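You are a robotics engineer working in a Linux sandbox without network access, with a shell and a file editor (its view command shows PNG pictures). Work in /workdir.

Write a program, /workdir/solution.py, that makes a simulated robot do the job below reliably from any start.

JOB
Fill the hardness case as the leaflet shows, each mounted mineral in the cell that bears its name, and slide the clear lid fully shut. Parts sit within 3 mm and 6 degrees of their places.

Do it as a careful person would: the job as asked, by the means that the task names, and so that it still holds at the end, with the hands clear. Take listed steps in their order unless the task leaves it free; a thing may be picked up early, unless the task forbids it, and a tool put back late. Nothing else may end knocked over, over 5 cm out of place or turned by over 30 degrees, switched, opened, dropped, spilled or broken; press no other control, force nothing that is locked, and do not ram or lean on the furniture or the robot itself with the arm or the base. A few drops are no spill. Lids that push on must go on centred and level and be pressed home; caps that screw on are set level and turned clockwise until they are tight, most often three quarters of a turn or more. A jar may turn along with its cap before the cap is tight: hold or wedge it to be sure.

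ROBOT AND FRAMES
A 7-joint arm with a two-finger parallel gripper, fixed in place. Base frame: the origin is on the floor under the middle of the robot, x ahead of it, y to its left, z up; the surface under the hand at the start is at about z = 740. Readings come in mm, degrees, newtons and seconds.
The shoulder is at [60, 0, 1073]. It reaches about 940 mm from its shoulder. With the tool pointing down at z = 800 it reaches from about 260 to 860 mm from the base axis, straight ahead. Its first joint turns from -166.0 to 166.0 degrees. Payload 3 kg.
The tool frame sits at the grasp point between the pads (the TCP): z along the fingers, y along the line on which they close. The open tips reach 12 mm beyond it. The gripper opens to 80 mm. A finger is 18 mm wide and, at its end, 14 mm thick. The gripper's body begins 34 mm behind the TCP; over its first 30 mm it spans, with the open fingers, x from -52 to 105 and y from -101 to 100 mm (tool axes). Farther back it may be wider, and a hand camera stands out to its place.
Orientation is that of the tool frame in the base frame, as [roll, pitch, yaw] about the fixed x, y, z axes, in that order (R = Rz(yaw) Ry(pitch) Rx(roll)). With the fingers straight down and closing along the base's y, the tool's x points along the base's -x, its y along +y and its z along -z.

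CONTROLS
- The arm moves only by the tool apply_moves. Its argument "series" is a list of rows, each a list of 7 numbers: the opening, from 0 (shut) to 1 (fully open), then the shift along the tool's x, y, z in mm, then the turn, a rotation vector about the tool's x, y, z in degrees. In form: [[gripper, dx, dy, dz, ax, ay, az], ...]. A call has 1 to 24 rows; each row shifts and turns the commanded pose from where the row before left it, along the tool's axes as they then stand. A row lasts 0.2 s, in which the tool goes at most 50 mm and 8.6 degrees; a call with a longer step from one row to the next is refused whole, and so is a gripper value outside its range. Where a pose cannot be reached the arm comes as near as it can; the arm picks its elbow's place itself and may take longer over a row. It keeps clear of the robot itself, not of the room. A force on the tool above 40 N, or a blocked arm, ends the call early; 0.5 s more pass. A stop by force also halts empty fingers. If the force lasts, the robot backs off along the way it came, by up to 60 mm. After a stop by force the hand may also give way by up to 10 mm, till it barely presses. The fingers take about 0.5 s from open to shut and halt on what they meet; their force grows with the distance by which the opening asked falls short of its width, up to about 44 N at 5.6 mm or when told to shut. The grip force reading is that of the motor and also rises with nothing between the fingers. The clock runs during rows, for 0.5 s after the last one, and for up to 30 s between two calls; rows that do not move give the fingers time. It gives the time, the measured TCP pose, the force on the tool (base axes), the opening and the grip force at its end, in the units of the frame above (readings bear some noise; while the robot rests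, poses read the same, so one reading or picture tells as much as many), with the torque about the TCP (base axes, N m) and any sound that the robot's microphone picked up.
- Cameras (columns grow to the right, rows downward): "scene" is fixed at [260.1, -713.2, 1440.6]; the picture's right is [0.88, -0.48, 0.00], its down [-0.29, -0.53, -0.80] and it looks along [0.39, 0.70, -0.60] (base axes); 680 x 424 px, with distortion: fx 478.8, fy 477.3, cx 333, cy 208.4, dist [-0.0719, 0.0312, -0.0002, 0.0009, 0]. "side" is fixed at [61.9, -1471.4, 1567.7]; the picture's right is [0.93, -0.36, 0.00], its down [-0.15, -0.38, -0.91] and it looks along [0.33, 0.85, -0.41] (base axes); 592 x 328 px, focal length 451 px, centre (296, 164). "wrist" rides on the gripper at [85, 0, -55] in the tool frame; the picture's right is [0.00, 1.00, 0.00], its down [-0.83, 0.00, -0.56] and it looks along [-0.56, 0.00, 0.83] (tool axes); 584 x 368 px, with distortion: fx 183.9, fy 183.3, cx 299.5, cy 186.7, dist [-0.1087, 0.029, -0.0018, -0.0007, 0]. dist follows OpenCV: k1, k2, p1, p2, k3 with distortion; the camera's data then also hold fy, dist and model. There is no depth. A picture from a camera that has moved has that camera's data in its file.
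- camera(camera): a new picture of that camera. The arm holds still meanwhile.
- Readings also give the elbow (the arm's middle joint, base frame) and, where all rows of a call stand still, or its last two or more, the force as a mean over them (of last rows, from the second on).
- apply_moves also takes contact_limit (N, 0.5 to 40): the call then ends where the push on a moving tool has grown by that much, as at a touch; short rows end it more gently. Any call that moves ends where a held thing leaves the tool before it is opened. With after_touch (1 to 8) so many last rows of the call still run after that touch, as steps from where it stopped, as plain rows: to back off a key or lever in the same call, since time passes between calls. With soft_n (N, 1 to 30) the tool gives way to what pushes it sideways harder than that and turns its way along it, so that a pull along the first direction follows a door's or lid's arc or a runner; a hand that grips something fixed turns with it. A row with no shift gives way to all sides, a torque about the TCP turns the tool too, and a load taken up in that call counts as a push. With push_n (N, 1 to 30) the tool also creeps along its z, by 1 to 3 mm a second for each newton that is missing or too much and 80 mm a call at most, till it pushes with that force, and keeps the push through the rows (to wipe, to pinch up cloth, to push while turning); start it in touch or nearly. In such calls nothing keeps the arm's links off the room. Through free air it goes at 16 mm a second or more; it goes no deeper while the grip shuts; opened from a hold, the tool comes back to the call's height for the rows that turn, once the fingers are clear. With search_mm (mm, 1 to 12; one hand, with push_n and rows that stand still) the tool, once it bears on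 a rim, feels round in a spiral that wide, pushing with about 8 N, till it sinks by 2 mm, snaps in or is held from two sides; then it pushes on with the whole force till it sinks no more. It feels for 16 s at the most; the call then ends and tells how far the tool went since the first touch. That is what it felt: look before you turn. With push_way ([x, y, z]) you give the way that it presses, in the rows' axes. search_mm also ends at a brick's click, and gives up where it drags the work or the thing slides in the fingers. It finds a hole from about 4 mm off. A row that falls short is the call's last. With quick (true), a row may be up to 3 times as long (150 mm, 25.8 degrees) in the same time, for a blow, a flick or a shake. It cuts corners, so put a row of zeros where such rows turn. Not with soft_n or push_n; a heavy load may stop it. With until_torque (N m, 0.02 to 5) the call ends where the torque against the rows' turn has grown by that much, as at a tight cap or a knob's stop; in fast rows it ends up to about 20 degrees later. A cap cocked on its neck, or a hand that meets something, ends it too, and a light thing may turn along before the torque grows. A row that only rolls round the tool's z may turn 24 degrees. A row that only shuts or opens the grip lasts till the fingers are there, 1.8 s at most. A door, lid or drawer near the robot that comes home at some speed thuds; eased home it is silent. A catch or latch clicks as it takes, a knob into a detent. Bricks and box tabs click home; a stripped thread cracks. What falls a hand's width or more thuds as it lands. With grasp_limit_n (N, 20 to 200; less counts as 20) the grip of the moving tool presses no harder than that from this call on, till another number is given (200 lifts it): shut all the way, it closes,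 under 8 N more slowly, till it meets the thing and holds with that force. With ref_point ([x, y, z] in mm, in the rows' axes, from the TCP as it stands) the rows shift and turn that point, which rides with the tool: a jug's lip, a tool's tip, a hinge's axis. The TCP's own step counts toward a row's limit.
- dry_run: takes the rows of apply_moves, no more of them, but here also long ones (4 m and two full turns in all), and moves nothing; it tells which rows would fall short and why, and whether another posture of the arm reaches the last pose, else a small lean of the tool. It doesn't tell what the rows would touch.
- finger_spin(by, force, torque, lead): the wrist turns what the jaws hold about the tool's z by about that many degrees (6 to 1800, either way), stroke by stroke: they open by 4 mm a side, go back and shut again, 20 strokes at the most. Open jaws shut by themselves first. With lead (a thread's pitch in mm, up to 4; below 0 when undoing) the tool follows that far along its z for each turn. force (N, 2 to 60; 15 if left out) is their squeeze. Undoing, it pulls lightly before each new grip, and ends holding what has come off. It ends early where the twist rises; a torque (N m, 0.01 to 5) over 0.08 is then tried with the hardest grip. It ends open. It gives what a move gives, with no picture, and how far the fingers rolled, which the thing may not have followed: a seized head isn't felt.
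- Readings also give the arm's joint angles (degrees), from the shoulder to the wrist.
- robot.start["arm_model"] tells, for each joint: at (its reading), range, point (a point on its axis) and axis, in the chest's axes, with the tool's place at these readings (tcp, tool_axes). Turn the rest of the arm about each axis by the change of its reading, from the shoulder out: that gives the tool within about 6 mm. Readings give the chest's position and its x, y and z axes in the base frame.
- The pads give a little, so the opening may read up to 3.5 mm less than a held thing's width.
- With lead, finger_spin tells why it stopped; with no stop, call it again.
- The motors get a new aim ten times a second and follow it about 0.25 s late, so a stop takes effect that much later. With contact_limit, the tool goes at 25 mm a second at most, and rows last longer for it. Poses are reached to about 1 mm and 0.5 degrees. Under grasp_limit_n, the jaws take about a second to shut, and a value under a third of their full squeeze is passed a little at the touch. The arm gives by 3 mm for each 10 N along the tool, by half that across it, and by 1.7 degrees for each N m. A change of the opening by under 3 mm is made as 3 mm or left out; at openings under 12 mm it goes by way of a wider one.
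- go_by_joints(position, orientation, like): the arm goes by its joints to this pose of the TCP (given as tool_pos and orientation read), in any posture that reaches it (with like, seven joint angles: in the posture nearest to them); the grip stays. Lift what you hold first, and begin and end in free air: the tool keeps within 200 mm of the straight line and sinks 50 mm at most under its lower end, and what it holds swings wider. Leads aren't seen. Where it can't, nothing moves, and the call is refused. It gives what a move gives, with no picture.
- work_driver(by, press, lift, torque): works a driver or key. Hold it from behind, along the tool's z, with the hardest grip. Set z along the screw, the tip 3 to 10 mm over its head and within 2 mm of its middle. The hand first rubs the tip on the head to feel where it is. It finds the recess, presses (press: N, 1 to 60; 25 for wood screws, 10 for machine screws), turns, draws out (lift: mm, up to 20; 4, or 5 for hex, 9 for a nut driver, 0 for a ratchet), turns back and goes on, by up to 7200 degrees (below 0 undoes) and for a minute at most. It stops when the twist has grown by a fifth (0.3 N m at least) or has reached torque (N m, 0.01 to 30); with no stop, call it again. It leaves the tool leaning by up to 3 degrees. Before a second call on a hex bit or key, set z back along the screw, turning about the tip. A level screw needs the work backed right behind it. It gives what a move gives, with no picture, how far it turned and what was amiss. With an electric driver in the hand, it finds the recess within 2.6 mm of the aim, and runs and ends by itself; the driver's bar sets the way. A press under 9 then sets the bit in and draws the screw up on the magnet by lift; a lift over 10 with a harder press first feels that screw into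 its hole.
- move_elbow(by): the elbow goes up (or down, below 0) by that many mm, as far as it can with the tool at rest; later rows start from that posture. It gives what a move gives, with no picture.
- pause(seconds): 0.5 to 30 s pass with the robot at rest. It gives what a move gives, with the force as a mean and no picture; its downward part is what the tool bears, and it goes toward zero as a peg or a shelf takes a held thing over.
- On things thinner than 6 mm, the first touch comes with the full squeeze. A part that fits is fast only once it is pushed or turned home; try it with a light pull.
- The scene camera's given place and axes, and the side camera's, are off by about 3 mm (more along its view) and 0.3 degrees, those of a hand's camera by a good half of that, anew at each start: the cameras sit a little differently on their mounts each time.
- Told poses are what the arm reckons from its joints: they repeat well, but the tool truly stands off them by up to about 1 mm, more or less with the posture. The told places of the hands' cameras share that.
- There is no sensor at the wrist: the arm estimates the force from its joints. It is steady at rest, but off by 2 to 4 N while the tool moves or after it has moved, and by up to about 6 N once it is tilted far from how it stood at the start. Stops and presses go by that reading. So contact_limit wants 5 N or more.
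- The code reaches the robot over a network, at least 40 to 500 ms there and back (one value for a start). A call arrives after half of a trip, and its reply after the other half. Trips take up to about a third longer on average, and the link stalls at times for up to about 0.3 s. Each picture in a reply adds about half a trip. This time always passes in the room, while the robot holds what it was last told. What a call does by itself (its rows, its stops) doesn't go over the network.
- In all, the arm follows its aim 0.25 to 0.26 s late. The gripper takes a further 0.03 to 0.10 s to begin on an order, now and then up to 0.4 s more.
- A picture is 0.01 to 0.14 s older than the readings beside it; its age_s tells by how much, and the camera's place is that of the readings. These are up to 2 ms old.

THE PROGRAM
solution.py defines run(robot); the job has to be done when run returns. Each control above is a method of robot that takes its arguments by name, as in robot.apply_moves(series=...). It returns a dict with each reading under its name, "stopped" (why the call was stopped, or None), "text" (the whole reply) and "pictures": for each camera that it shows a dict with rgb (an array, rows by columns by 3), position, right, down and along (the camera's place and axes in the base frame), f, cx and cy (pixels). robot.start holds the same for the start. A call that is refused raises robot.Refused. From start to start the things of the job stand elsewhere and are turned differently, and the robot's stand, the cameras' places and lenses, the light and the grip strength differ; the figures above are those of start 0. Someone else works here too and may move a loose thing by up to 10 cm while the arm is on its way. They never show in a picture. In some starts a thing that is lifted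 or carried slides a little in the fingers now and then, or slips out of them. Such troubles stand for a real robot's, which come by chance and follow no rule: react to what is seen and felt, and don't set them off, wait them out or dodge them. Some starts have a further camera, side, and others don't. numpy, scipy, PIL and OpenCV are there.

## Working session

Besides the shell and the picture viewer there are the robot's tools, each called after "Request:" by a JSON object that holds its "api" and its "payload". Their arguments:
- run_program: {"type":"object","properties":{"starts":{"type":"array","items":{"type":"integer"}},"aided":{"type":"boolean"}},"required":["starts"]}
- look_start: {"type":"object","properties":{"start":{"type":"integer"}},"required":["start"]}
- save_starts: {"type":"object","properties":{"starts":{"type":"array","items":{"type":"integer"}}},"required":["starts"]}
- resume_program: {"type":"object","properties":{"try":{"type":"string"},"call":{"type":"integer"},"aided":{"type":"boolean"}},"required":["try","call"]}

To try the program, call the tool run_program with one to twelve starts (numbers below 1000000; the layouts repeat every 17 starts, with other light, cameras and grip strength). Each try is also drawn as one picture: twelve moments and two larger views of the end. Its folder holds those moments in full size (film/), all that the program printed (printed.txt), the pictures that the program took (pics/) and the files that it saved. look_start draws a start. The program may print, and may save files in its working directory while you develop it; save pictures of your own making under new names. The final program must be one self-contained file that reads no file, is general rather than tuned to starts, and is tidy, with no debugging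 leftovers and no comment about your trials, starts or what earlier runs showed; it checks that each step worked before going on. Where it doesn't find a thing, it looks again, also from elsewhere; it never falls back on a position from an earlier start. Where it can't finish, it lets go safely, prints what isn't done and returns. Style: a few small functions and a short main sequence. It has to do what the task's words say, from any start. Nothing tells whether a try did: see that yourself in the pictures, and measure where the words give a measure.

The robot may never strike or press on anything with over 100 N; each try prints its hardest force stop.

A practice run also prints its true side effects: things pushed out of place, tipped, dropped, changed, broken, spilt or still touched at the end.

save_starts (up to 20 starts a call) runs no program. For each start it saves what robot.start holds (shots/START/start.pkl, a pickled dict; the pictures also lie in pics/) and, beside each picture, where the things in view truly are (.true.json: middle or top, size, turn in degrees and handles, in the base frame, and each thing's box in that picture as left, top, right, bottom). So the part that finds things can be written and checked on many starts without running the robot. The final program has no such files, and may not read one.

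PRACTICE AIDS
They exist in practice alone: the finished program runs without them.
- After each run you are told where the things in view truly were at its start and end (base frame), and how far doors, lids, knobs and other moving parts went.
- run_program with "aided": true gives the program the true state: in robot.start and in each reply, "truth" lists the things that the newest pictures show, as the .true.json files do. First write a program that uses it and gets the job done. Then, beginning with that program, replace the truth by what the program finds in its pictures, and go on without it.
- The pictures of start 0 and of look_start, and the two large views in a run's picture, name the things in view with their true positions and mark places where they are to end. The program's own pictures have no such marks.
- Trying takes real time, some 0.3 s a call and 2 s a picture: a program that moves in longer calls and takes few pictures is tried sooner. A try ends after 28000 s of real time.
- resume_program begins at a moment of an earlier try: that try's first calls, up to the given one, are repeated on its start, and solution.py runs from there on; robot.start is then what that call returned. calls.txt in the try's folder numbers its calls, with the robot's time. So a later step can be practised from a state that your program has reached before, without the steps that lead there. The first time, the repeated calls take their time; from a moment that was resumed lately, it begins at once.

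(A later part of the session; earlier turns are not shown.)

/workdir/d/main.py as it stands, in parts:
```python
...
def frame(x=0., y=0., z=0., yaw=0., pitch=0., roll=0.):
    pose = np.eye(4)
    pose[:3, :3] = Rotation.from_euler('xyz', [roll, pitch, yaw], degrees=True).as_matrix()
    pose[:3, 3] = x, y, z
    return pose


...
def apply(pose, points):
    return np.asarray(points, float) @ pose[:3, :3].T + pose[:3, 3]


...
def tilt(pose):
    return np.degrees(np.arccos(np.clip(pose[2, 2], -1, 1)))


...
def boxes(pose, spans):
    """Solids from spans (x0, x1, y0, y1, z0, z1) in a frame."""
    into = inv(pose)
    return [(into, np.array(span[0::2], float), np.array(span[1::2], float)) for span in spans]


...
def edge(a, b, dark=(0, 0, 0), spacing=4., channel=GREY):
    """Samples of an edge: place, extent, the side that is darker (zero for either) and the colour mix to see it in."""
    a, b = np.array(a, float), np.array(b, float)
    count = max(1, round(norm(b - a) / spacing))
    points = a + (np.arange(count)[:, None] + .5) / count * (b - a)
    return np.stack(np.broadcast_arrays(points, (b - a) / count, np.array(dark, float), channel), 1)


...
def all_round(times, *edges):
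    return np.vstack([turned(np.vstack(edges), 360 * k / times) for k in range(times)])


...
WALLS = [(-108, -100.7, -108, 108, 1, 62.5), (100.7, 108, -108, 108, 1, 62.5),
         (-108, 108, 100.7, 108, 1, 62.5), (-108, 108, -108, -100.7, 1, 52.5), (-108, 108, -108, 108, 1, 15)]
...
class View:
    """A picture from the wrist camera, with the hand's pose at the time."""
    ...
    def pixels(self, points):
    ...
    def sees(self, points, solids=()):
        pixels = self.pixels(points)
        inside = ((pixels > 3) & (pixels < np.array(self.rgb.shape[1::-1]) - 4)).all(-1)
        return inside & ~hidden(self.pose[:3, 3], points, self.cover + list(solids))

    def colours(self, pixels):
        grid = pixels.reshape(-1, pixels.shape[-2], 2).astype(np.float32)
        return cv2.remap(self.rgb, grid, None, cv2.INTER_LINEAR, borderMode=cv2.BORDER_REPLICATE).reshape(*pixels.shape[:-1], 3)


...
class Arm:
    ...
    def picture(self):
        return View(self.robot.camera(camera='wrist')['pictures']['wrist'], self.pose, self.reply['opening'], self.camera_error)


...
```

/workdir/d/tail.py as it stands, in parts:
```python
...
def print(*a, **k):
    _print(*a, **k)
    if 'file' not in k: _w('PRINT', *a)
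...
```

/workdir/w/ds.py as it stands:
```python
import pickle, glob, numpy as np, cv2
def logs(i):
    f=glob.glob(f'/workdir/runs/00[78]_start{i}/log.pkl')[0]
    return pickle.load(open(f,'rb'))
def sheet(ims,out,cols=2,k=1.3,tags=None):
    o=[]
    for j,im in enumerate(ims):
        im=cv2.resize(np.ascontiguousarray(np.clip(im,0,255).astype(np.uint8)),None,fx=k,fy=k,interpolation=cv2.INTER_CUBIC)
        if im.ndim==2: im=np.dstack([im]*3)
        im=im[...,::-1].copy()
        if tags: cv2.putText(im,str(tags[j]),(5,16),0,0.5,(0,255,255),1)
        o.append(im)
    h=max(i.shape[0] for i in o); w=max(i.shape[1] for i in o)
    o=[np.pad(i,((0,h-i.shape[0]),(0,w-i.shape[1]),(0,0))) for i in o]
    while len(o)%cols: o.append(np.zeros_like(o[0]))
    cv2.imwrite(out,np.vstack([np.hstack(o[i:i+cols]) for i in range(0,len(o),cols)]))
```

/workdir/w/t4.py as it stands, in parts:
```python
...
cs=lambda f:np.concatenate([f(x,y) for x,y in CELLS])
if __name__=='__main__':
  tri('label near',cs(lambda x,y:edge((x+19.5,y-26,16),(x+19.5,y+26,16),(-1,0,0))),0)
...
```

Request:
{"api": "run_program", "payload": {"starts": [3,4,5,6,7,8,9,10], "aided": true}}

```text
start 3: the program ran to its end; ended at 289 s after 177 calls; force stops 0; side effects: none; picture: runs/010_start3/film.png
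truly, at the start (base frame, mm): hardness case middle [629.0, 17.0, 771.0], turned -90.0 degrees; mounted talc middle [658.0, 315.0, 768.0], turned 89.0 degrees; mounted gypsum middle [591.0, 439.0, 757.0], turned 33.0 degrees; mounted calcite middle [576.0, 317.0, 765.0], turned -75.0 degrees; mounted fluorite middle [708.0, 204.0, 766.0], turned -81.0 degrees; mounted apatite middle [715.0, 359.0, 767.0], turned 153.0 degrees; mounted orthoclase middle [552.0, 204.0, 766.0], turned -84.0 degrees; mounted quartz middle [767.0, 437.0, 757.0], turned 54.0 degrees; mounted topaz middle [492.0, 428.0, 759.0], turned -46.0 degrees; mounted corundum middle [523.0, 262.0, 766.0], turned -179.0 degrees; sliding lid middle [551.0, -285.0, 769.0], turned 109.0 degrees; lid board middle [607.0, -267.0, 748.0], turned -95.0 degrees
truly, at the end (base frame, mm): hardness case middle [629.0, 17.0, 771.0], turned -90.0 degrees; mounted talc middle [612.0, -1.0, 775.0], turned 79.0 degrees; mounted gypsum middle [633.0, 339.0, 766.0], turned -23.0 degrees; mounted calcite middle [630.0, 31.0, 773.0], turned -102.0 degrees; mounted fluorite middle [655.0, 146.0, 763.0], turned -179.0 degrees; mounted apatite middle [583.0, 206.0, 766.0], turned -101.0 degrees; mounted orthoclase middle [599.0, 65.0, 773.0], turned 174.0 degrees; mounted quartz middle [620.0, 269.0, 766.0], turned -1.0 degrees; mounted topaz middle [537.0, 282.0, 768.0], turned -111.0 degrees; mounted corundum middle [469.0, 563.0, 757.0], turned -93.0 degrees; sliding lid middle [551.0, -285.0, 769.0], turned 109.0 degrees; mineral board middle [630.0, 280.0, 746.0], turned -90.0 degrees; hardness case leaflet middle [894.0, 14.0, 873.0], turned -92.0 degrees

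start 4: the program ran to its end; ended at 313 s after 165 calls; force stops 0; side effects: none; picture: runs/010_start4/film.png
truly, at the start (base frame, mm): hardness case middle [614.0, 6.0, 771.0], turned -89.0 degrees; mounted talc middle [640.0, 438.0, 759.0], turned -72.0 degrees; mounted gypsum middle [764.0, 429.0, 757.0], turned -87.0 degrees; mounted calcite middle [579.0, 434.0, 756.0], turned 178.0 degrees; mounted fluorite middle [647.0, 192.0, 766.0], turned -90.0 degrees; mounted apatite middle [542.0, 368.0, 767.0], turned -160.0 degrees; mounted orthoclase middle [562.0, 224.0, 766.0], turned -17.0 degrees; mounted quartz middle [653.0, 339.0, 766.0], turned -35.0 degrees; mounted topaz middle [562.0, 296.0, 768.0], turned -115.0 degrees; mounted corundum middle [729.0, 357.0, 766.0], turned -166.0 degrees; sliding lid middle [581.0, -335.0, 769.0], turned 33.0 degrees; mineral board middle [630.0, 280.0, 746.0], turned -90.0 degrees
truly, at the end (base frame, mm): hardness case middle [614.0, 6.0, 771.0], turned -89.0 degrees; mounted talc middle [619.0, 61.0, 768.0], turned 164.0 degrees; mounted gypsum middle [592.0, 318.0, 766.0], turned -113.0 degrees; mounted calcite middle [541.0, 19.0, 772.0], turned 107.0 degrees; mounted fluorite middle [616.0, 143.0, 764.0], turned 108.0 degrees; mounted apatite middle [643.0, -19.0, 774.0], turned -178.0 degrees; mounted orthoclase middle [642.0, 239.0, 766.0], turned -18.0 degrees; mounted quartz middle [579.0, 216.0, 766.0], turned -105.0 degrees; mounted topaz middle [632.0, 387.0, 770.0], turned 151.0 degrees; mounted corundum middle [463.0, 262.0, 757.0], turned 5.0 degrees; sliding lid middle [581.0, -335.0, 769.0], turned 33.0 degrees; mineral board middle [630.0, 280.0, 746.0], turned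 -90.0 degrees; hardness case leaflet middle [874.0, 130.0, 873.0], turned -90.0 degrees

start 5: the program ran to its end; ended at 254 s after 153 calls; force stops 0; side effects: none; picture: runs/010_start5/film.png
truly, at the start (base frame, mm): hardness case middle [667.0, -37.0, 771.0], turned -91.0 degrees; mounted talc middle [674.0, 319.0, 768.0], turned -33.0 degrees; mounted gypsum middle [734.0, 388.0, 757.0], turned 66.0 degrees; mounted calcite middle [578.0, 251.0, 765.0], turned 79.0 degrees; mounted fluorite middle [764.0, 173.0, 766.0], turned -108.0 degrees; mounted apatite middle [568.0, 378.0, 758.0], turned -114.0 degrees; mounted orthoclase middle [606.0, 144.0, 766.0], turned 31.0 degrees; mounted quartz middle [741.0, 250.0, 766.0], turned -4.0 degrees; mounted topaz middle [583.0, 306.0, 768.0], turned 21.0 degrees; mounted corundum middle [700.0, 145.0, 766.0], turned 155.0 degrees; sliding lid middle [662.0, -378.0, 769.0], turned 153.0 degrees; mineral board middle [680.0, 230.0, 746.0], turned -90.0 degrees
truly, at the end (base frame, mm): hardness case middle [667.0, -37.0, 771.0], turned -91.0 degrees; mounted talc middle [719.0, 22.0, 769.0], turned 78.0 degrees; mounted gypsum middle [684.0, 202.0, 766.0], turned 27.0 degrees; mounted calcite middle [677.0, 299.0, 765.0], turned 43.0 degrees; mounted fluorite middle [702.0, 271.0, 766.0], turned 134.0 degrees; mounted apatite middle [589.0, 385.0, 758.0], turned -84.0 degrees; mounted orthoclase middle [606.0, 144.0, 766.0], turned 30.0 degrees; mounted quartz middle [503.0, 371.0, 757.0], turned 91.0 degrees; mounted topaz middle [744.0, 89.0, 757.0], turned -1.0 degrees; mounted corundum middle [618.0, 18.0, 770.0], turned 115.0 degrees; sliding lid middle [662.0, -378.0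, 769.0], turned 153.0 degrees; mineral board middle [680.0, 230.0, 746.0], turned -90.0 degrees; hardness case leaflet middle [963.0, -61.0, 873.0], turned -84.0 degrees; lid board middle [678.0, -322.0, 748.0], turned -99.0 degrees

start 6: the program ran to its end; ended at 334 s after 167 calls; force stops 0; side effects: none; picture: runs/010_start6/film.png
truly, at the start (base frame, mm): hardness case middle [710.0, 19.0, 771.0], turned -94.0 degrees; mounted talc middle [592.0, 228.0, 768.0], turned -160.0 degrees; mounted gypsum middle [733.0, 280.0, 766.0], turned -11.0 degrees; mounted calcite middle [638.0, 347.0, 765.0], turned 95.0 degrees; mounted fluorite middle [758.0, 204.0, 766.0], turned -81.0 degrees; mounted apatite middle [697.0, 338.0, 767.0], turned 74.0 degrees; mounted orthoclase middle [766.0, 343.0, 766.0], turned -117.0 degrees; mounted quartz middle [701.0, 436.0, 757.0], turned -92.0 degrees; mounted topaz middle [580.0, 374.0, 768.0], turned 42.0 degrees; mounted corundum middle [596.0, 433.0, 757.0], turned -98.0 degrees; sliding lid middle [565.0, -310.0, 769.0], turned 125.0 degrees
truly, at the end (base frame, mm): hardness case middle [710.0, 19.0, 771.0], turned -94.0 degrees; mounted talc middle [515.0, 334.0, 759.0], turned 109.0 degrees; mounted gypsum middle [770.0, 75.0, 773.0], turned -30.0 degrees; mounted calcite middle [664.0, 446.0, 757.0], turned -5.0 degrees; mounted fluorite middle [619.0, 289.0, 766.0], turned 151.0 degrees; mounted apatite middle [635.0, -51.0, 773.0], turned 94.0 degrees; mounted orthoclase middle [728.0, 47.0, 773.0], turned 180.0 degrees; mounted quartz middle [701.0, 436.0, 757.0], turned -92.0 degrees; mounted topaz middle [681.0, 348.0, 768.0], turned 73.0 degrees; mounted corundum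 middle [651.0, 15.0, 774.0], turned -134.0 degrees; sliding lid middle [565.0, -310.0, 769.0], turned 125.0 degrees; mineral board middle [680.0, 280.0, 746.0], turned -90.0 degrees

start 7: the program ran to its end; ended at 252 s after 157 calls; force stops 0; side effects: none; picture: runs/010_start7/film.png
truly, at the start (base frame, mm): hardness case middle [559.0, -80.0, 771.0], turned -84.0 degrees; mounted talc middle [631.0, 94.0, 768.0], turned 37.0 degrees; mounted gypsum middle [696.0, 266.0, 766.0], turned -179.0 degrees; mounted calcite middle [566.0, 166.0, 765.0], turned -88.0 degrees; mounted fluorite middle [749.0, 170.0, 766.0], turned -83.0 degrees; mounted apatite middle [494.0, 333.0, 758.0], turned 71.0 degrees; mounted orthoclase middle [566.0, 90.0, 766.0], turned -84.0 degrees; mounted quartz middle [487.0, 151.0, 757.0], turned -128.0 degrees; mounted topaz middle [637.0, 171.0, 768.0], turned -173.0 degrees; mounted corundum middle [608.0, 337.0, 757.0], turned 94.0 degrees; sliding lid middle [695.0, -448.0, 769.0], turned -165.0 degrees; mineral board middle [644.0, 167.0, 746.0], turned -90.0 degrees
truly, at the end (base frame, mm): hardness case middle [559.0, -80.0, 771.0], turned -84.0 degrees; mounted talc middle [601.0, 219.0, 766.0], turned 30.0 degrees; mounted gypsum middle [579.0, 161.0, 766.0], turned 140.0 degrees; mounted calcite middle [537.0, 148.0, 765.0], turned -87.0 degrees; mounted fluorite middle [606.0, -108.0, 773.0], turned -160.0 degrees; mounted apatite middle [570.0, 123.0, 766.0], turned -114.0 degrees; mounted orthoclase middle [510.0, -96.0, 773.0], turned 146.0 degrees; mounted quartz middle [632.0, 65.0, 766.0], turned 178.0 degrees; mounted topaz middle [638.0, 170.0, 768.0], turned -172.0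 degrees; mounted corundum middle [650.0, 254.0, 765.0], turned -52.0 degrees; sliding lid middle [695.0, -448.0, 769.0], turned -165.0 degrees; mineral board middle [644.0, 167.0, 746.0], turned -90.0 degrees; hardness case leaflet middle [919.0, -72.0, 873.0], turned -89.0 degrees

start 8: the program ran to its end; ended at 367 s after 178 calls; force stops 0; side effects: none; picture: runs/010_start8/film.png
truly, at the start (base frame, mm): hardness case middle [648.0, -80.0, 771.0], turned -92.0 degrees; mounted talc middle [701.0, 92.0, 768.0], turned -142.0 degrees; mounted gypsum middle [656.0, 335.0, 757.0], turned 11.0 degrees; mounted calcite middle [552.0, 180.0, 765.0], turned -88.0 degrees; mounted fluorite middle [684.0, 233.0, 766.0], turned -159.0 degrees; mounted apatite middle [766.0, 328.0, 758.0], turned 109.0 degrees; mounted orthoclase middle [530.0, 102.0, 766.0], turned 99.0 degrees; mounted quartz middle [711.0, 338.0, 757.0], turned -179.0 degrees; mounted topaz middle [508.0, 336.0, 759.0], turned -85.0 degrees; mounted corundum middle [558.0, 236.0, 766.0], turned 157.0 degrees; sliding lid middle [572.0, -406.0, 769.0], turned -156.0 degrees; mineral board middle [630.0, 180.0, 746.0], turned -90.0 degrees
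truly, at the end (base frame, mm): hardness case middle [648.0, -80.0, 771.0], turned -92.0 degrees; mounted talc middle [617.0, 90.0, 766.0], turned 2.0 degrees; mounted gypsum middle [658.0, -134.0, 773.0], turned -2.0 degrees; mounted calcite middle [642.0, -88.0, 772.0], turned -102.0 degrees; mounted fluorite middle [466.0, 270.0, 757.0], turned 133.0 degrees; mounted apatite middle [619.0, 290.0, 769.0], turned 99.0 degrees; mounted orthoclase middle [674.0, -24.0, 773.0], turned 103.0 degrees; mounted quartz middle [593.0, -132.0, 766.0], turned 98.0 degrees; mounted topaz middle [728.0, -39.0, 773.0], turned 15.0 degrees; mounted corundum middle [534.0, 84.0, 766.0], turned -139.0 degrees; sliding lid middle [572.0, -406.0, 769.0], turned -156.0 degrees; hardness case leaflet middle [923.0, -137.0, 873.0], turned -90.0 degrees; mineral board middle [630.0, 180.0, 746.0], turned -90.0 degrees; lid board middle [625.0, -372.0, 748.0], turned -90.0 degrees

start 9: the program ran to its end; ended at 261 s after 158 calls; force stops 0; side effects: none; picture: runs/010_start9/film.png
truly, at the start (base frame, mm): hardness case middle [661.0, 15.0, 771.0], turned -86.0 degrees; mounted talc middle [554.0, 437.0, 759.0], turned -63.0 degrees; mounted gypsum middle [695.0, 432.0, 757.0], turned -162.0 degrees; mounted calcite middle [602.0, 280.0, 765.0], turned -88.0 degrees; mounted fluorite middle [758.0, 204.0, 766.0], turned -81.0 degrees; mounted apatite middle [657.0, 375.0, 767.0], turned 99.0 degrees; mounted orthoclase middle [602.0, 204.0, 766.0], turned -84.0 degrees; mounted quartz middle [777.0, 336.0, 766.0], turned 153.0 degrees; mounted topaz middle [581.0, 365.0, 768.0], turned 53.0 degrees; mounted corundum middle [677.0, 311.0, 766.0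], turned -7.0 degrees; sliding lid middle [643.0, -304.0, 769.0], turned 138.0 degrees
truly, at the end (base frame, mm): hardness case middle [661.0, 14.0, 771.0], turned -86.0 degrees; mounted talc middle [642.0, 193.0, 766.0], turned -98.0 degrees; mounted gypsum middle [629.0, 71.0, 773.0], turned -132.0 degrees; mounted calcite middle [733.0, 10.0, 772.0], turned -116.0 degrees; mounted fluorite middle [702.0, 240.0, 766.0], turned -81.0 degrees; mounted apatite middle [742.0, -47.0, 773.0], turned -57.0 degrees; mounted orthoclase middle [603.0, 202.0, 766.0], turned -86.0 degrees; mounted quartz middle [525.0, 226.0, 757.0], turned 36.0 degrees; mounted topaz middle [607.0, -2.0, 775.0], turned 66.0 degrees; mounted corundum middle [671.0, 79.0, 772.0], turned 94.0 degrees; sliding lid middle [643.0, -304.0, 769.0], turned 138.0 degrees; lid board middle [693.0, -250.0, 748.0], turned -92.0 degrees; mineral board middle [680.0, 280.0, 746.0], turned -90.0 degrees; hardness case leaflet middle [978.0, 43.0, 873.0], turned -88.0 degrees

start 10: the program ran to its end; ended at 261 s after 159 calls; force stops 0; side effects: none; picture: runs/010_start10/film.png
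truly, at the start (base frame, mm): hardness case middle [673.0, -87.0, 771.0], turned -88.0 degrees; mounted talc middle [778.0, 202.0, 768.0], turned 116.0 degrees; mounted gypsum middle [744.0, 339.0, 757.0], turned -97.0 degrees; mounted calcite middle [575.0, 167.0, 765.0], turned -90.0 degrees; mounted fluorite middle [778.0, 96.0, 766.0], turned 11.0 degrees; mounted apatite middle [714.0, 270.0, 767.0], turned 71.0 degrees; mounted orthoclase middle [600.0, 103.0, 766.0], turned -85.0 degrees; mounted quartz middle [542.0, 338.0, 757.0], turned -73.0 degrees; mounted topaz middle [646.0, 260.0, 768.0], turned -108.0 degrees; mounted corundum middle [658.0, 173.0, 766.0], turned -21.0 degrees; sliding lid middle [670.0, -428.0, 769.0], turned 28.0 degrees; mineral board middle [679.0, 177.0, 746.0], turned -91.0 degrees
truly, at the end (base frame, mm): hardness case middle [673.0, -87.0, 771.0], turned -88.0 degrees; mounted talc middle [772.0, 195.0, 768.0], turned 114.0 degrees; mounted gypsum middle [790.0, 365.0, 757.0], turned -96.0 degrees; mounted calcite middle [739.0, 220.0, 766.0], turned -114.0 degrees; mounted fluorite middle [655.0, 154.0, 766.0], turned 16.0 degrees; mounted apatite middle [683.0, 20.0, 821.0], turned 60.0 degrees; mounted orthoclase middle [708.0, 231.0, 763.0], turned -44.0 degrees; mounted quartz middle [604.0, 43.0, 763.0], turned 160.0 degrees; mounted topaz middle [677.0, 81.0, 768.0], turned 123.0 degrees; mounted corundum middle [678.0, 268.0, 766.0], turned 135.0 degrees; sliding lid middle [670.0, -428.0, 769.0], turned 28.0 degrees; mineral board middle [679.0, 177.0, 746.0], turned -91.0 degrees; hardness case leaflet middle [960.0, -86.0, 873.0], turned -95.0 degrees
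```

```bash
cd /workdir/d; grep -h "DROP\|setback" ../runs/010_*/dev.txt | cut -c8-120 | awk '{print}' | column -c 200 | head -60; cat > dl.py <<'E'
import pickle,glob,sys
sys.path.insert(0,'/workdir/w')
from main import *
from ds import sheet
np.set_printoptions(suppress=True,linewidth=200,precision=1)
def load(run):
    L=pickle.load(open(f'/workdir/runs/{run}/log.pkl','rb'))
    return L
def V(e):
    return View({**e['pic'],'rgb':cv2.imdecode(e['pic']['rgb'],1)},e['hand'],e['opening'],e['err'])
def C(P): return np.r_[P[:3,3],Rotation.from_matrix(P[:3,:3]).as_euler('xyz',degrees=True)[::-1]].round(1)
def drops(pat='010_*'):
    for d in sorted(glob.glob('/workdir/runs/'+pat)):
        L=load(d.split('/')[-1])
        for e in L:
            if 'drop' in e: yield d.split('/')[-1],e['drop'],e['truth'],[V(L[i]) for i in e['drop']['ids']]
def crop(v,p,items=(),k=3,r=45):
    im=cv2.resize(v.picture['rgb'],None,fx=k,fy=k,interpolation=cv2.INTER_CUBIC)
    for model,pose in items:
        P=apply(pose,model[0][:,0]); ok=v.sees(P,boxes(pose,model[1]))
        for (u,w) in ((v.pixels(P)+.5)*k-.5)[ok]: cv2.circle(im,(int(u*16),int(w*16)),14,(0,255,0),-1,cv2.LINE_AA,4)
    c=(v.pixels(np.array(p,float))+.5)*k
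    return cv2.getRectSubPix(im,(2*r*k,2*r*k),(float(c[0]),float(c[1])))[::-1,::-1]
E
cat > s1.py <<'E'
from dl import *
ims=[];tg=[]
for run,d,T,vs in drops():
    t=T['mounted '+d['name']]
    if t['tilt']>20:
        ims+=[crop(v,t['centre'],k=2,r=40) for v in vs]; tg+=[run[9:]+' '+d['name'],t['tilt'],'','']
sheet(ims,'a.png',8,1,tg)
E
python s1.py
```

```text
bash: column: command not found
```

View /workdir/d/a.png

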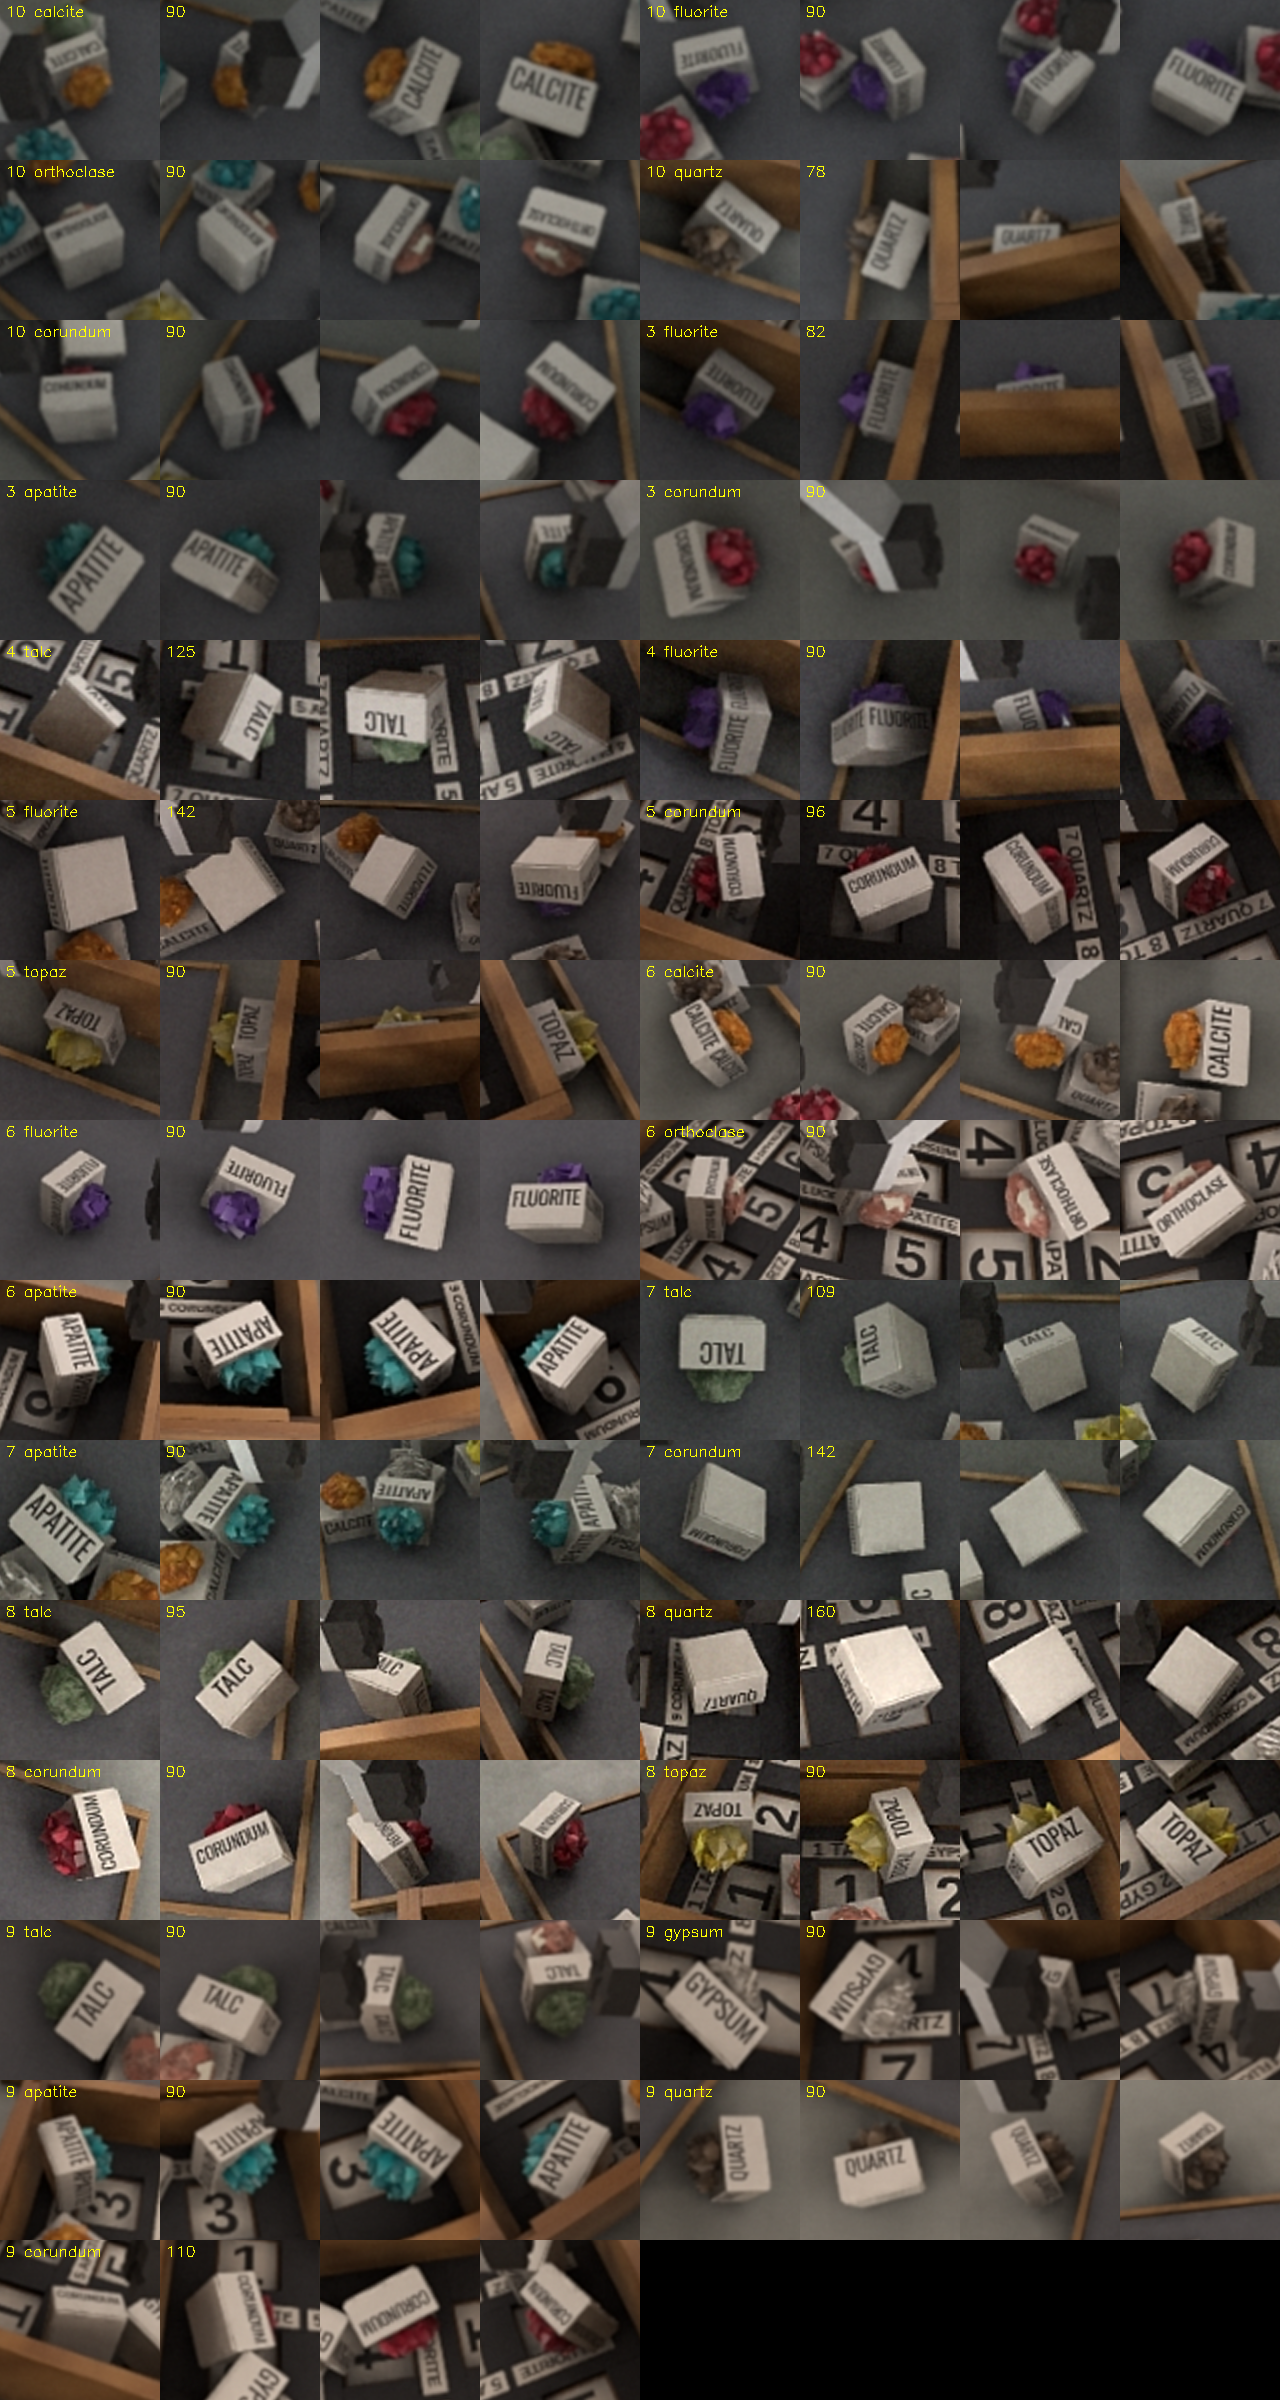

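```bash
cd /workdir/d; cat > s2.py <<'E'
from dl import *; import time
def scan3(edges, views, centre, size, heights, turns, solids=(), count=1, cell=2., faint=.04, blur=.7):
    samples = [apply(turn, edges[:, [0, 2]]) for turn in turns]
    steps = np.rint(np.array(samples)[:, :, 0] / cell).astype(int)
    low, high = steps.min((0, 1)) - 1, steps.max((0, 1)) + 1
    corner = np.r_[centre[:2, 3] - size, heights[0]]
    shape = (np.r_[2 * np.array(size), heights[1] - heights[0]] / cell + 1).astype(int)
    grid = corner + cell * np.moveaxis(np.mgrid[tuple(map(slice, low, shape + high))], 0, -1)
    grid = grid.transpose(2,0,1,3)
    falls, weights = 0, 1e-6
    for view in views:
        rgb = view.colours(view.pixels(grid))
        level = ndi.gaussian_filter(rgb @ edges[0, 3].astype(np.float32), (0,blur,blur))
        fall = -np.array(np.gradient(level)) / (ndi.uniform_filter(rgb.mean(-1), (1,5,5)) + 20)
        coarse = grid[::3, ::3, ::3]
        weight = view.sees(coarse, solids) * (300 / norm(coarse - view.pose[:3, 3], axis=-1)) ** 4
        weight = np.kron(weight, np.ones((3,3,3)))[tuple(map(slice, level.shape))]
        falls, weights = falls + fall / (norm(fall, axis=0) + faint) * weight, weights + weight
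    falls = (falls / weights).astype(np.float32)[[1,2,0]]
    top, which = np.full(shape[[2,0,1]], -1, np.float32), np.zeros(shape[[2,0,1]], int)
    for k, (sample, step) in enumerate(zip(samples, steps - low)):
        score = np.zeros_like(top)
        darks, group = np.unique(sample[:, 1].round(3), axis=0, return_inverse=True)
        for n, dark in enumerate(darks):
            flux = np.tensordot((dark / len(edges)).astype(np.float32), falls, 1)
            for i, j, h in step[group == n]:
                score += flux[h:h + shape[2], i:i + shape[0], j:j + shape[1]]
        which[score > top] = k
        np.maximum(top, score, out=top)
    found = []
    for _ in range(count):
        h, i, j = np.unravel_index(top.argmax(), top.shape)
        found.append((frame(*corner + cell * np.array([i, j, h])) @ turns[which[h, i, j]], top[h, i, j]))
        r=int(20/cell); top[:, max(i - r, 0):i + r, max(j - r, 0):j + r] = -1
    return found
import scipy.ndimage as ndi
s=.707
BOX=all_round(4,edge((17,-15,9.75),(17,15,9.75),(s,0,s),7.5),edge((17,-15,-9.75),(17,15,-9.75),(s,0,-s),7.5),edge((17,17,-8),(17,17,8),(s,s,0),8))
def allturns(n,m):
    return [frame(yaw=137.5*k,pitch=np.degrees(np.arccos(1-k/n)))@frame(yaw=y) for k in range(n) for y in np.arange(0,90,90/m)]
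if __name__=='__main__':
  cell=float(sys.argv[1]); faint=float(sys.argv[2]); blur=float(sys.argv[3]); TURNS=allturns(90,6); out=[]; R={}
  for run,d,T,vs in drops():
    t=T['mounted '+d['name']]
    if t['tilt']<8: continue
    t0=time.time(); c=scan3(BOX,vs,d['at'],(110,110),(750,786),TURNS,boxes(d['case'],WALLS),12,cell,faint,blur)
    ms=np.array([m['centre'] for n,m in T.items() if n[:7]=='mounted'])
    hit=[(k,round(float(s),2),round(min(tilt(P),180-tilt(P)))) for k,(P,s) in enumerate(c) if norm(P[:3,3]-t['centre'])<13]
    false=[round(float(s),2) for P,s in c if norm(ms-P[:3,3],axis=1).min()>15][:2]
    R[run,d['name']]=c
    print(run[9:],d['name'],min(t['tilt'],180-t['tilt']),'dist',round(norm(d['at'][:2,3]-t['centre'][:2])),hit,false,round(time.time()-t0,1),flush=True)
  pickle.dump(R,open('cand.pkl','wb'))
E
python s2.py 3 .06 .6
```

```text
10 calcite 90 dist 84 [(0, 0.52, 84)] [0.23, 0.22] 1.8
10 fluorite 90 dist 51 [] [0.46, 0.27] 1.8
10 orthoclase 90 dist 27 [(0, 0.51, 73), (6, 0.23, 82)] [0.26, 0.2] 1.7
10 quartz 78 dist 34 [(1, 0.48, 88)] [0.32, 0.31] 1.5
10 corundum 90 dist 43 [(2, 0.49, 77)] [0.5, 0.22] 1.4
3 fluorite 82 dist 17 [(1, 0.46, 80)] [0.35, 0.33] 1.9
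3 apatite 90 dist 85 [(0, 0.53, 87)] [0.34, 0.33] 1.7
3 corundum 90 dist 126 [] [0.17, 0.16] 1.7
4 talc 55 dist 47 [] [0.42, 0.36] 1.8
4 fluorite 90 dist 47 [(0, 0.5, 84)] [0.33, 0.32] 1.8
5 fluorite 38 dist 55 [(0, 0.54, 30)] [0.33, 0.21] 1.9
5 corundum 84 dist 41 [] [0.51, 0.35] 1.9
5 topaz 90 dist 45 [(3, 0.4, 80)] [0.34, 0.32] 1.7
6 calcite 90 dist 94 [(0, 0.47, 75)] [0.23, 0.22] 1.6
6 gypsum 13 dist 12 [(0, 0.45, 0)] [0.36, 0.35] 1.5
6 fluorite 90 dist 75 [(0, 0.49, 81)] [0.3, 0.24] 1.3
6 orthoclase 90 dist 88 [(1, 0.47, 70)] [0.41, 0.4] 1.3
6 apatite 90 dist 37 [] [0.34, 0.32] 1.5
7 talc 71 dist 59 [(0, 0.53, 74)] [0.27, 0.24] 1.3
7 apatite 90 dist 90 [(0, 0.5, 83)] [0.34, 0.33] 1.3
7 corundum 38 dist 30 [(0, 0.54, 23)] [0.2, 0.19] 1.3
8 talc 85 dist 57 [] [0.34, 0.32] 1.4
8 quartz 20 dist 45 [(0, 0.56, 12)] [0.37, 0.35] 1.3
8 corundum 90 dist 76 [(2, 0.43, 75)] [0.38, 0.35] 1.5
8 topaz 90 dist 41 [(2, 0.45, 85)] [0.38, 0.36] 1.3
9 talc 90 dist 66 [(0, 0.51, 87)] [0.35, 0.33] 1.7
9 gypsum 90 dist 85 [(0, 0.52, 86)] [0.35, 0.32] 1.7
9 apatite 90 dist 45 [(1, 0.46, 84)] [0.37, 0.33] 1.4
9 quartz 90 dist 63 [(2, 0.4, 89)] [0.31, 0.29] 1.3
9 corundum 70 dist 37 [(1, 0.46, 71)] [0.36, 0.36] 1.5
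```

```bash
cd /workdir/d; cat > s3.py <<'E'
from s2 import *
R=pickle.load(open('cand.pkl','rb')); ims=[];tg=[]
for run,d,T,vs in drops():
    if (run,d['name']) not in R: continue
    t=T['mounted '+d['name']]; c=R[run,d['name']]
    ds=[norm(P[:3,3]-t['centre']) for P,s in c]; k=int(np.argmin(ds))
    if ds[k]>13 and ds[k]<60:
        print(run,d['name'],k,round(ds[k]),C(c[k][0]),c[k][1],t)
        ims+=[crop(v,t['centre'],[((BOX,[]),c[k][0])],k=3,r=40) for v in vs]; tg+=[run[9:]+' '+d['name'],t['tilt'],'','']
sheet(ims,'a.png',4,1,tg)
E
python s3.py
```

```text
010_start10 fluorite 9 21 [665.  152.9 753.  113.4  59.8  82.4] 0.2099233 {'name': 'mounted fluorite', 'centre': [657.0, 139.0, 766.0], 'size': [34.0, 34.0, 35.0], 'yaw': 42.0, 'tilt': 90, 'foot_top_z': [749.0, 783.0]}
010_start4 talc 1 18 [ 615.9   59.9  786.  -107.5   85.5   -0. ] 0.42172724 {'name': 'mounted talc', 'centre': [619.0, 61.0, 768.0], 'size': [34.0, 34.0, 38.0], 'yaw': 164.0, 'tilt': 125, 'foot_top_z': [740.0, 797.0]}
010_start5 corundum 0 16 [610.3  14.4 783.  117.8  29.9  85.6] 0.5107084 {'name': 'mounted corundum', 'centre': [618.0, 18.0, 770.0], 'size': [34.0, 34.0, 35.0], 'yaw': 115.0, 'tilt': 96, 'foot_top_z': [748.0, 792.0]}
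010_start6 apatite 0 13 [641.9 -45.9 783.   64.3  67.1  39.5] 0.52643156 {'name': 'mounted apatite', 'centre': [635.0, -51.0, 773.0], 'size': [34.0, 34.0, 35.0], 'yaw': 54.0, 'tilt': 90, 'foot_top_z': [756.0, 790.0]}
010_start8 talc 0 13 [ 598.5   71.6  777.  -127.5   80.4    0. ] 0.48449904 {'name': 'mounted talc', 'centre': [606.0, 76.0, 767.0], 'size': [34.0, 34.0, 38.0], 'yaw': -90.0, 'tilt': 95, 'foot_top_z': [747.0, 787.0]}
```

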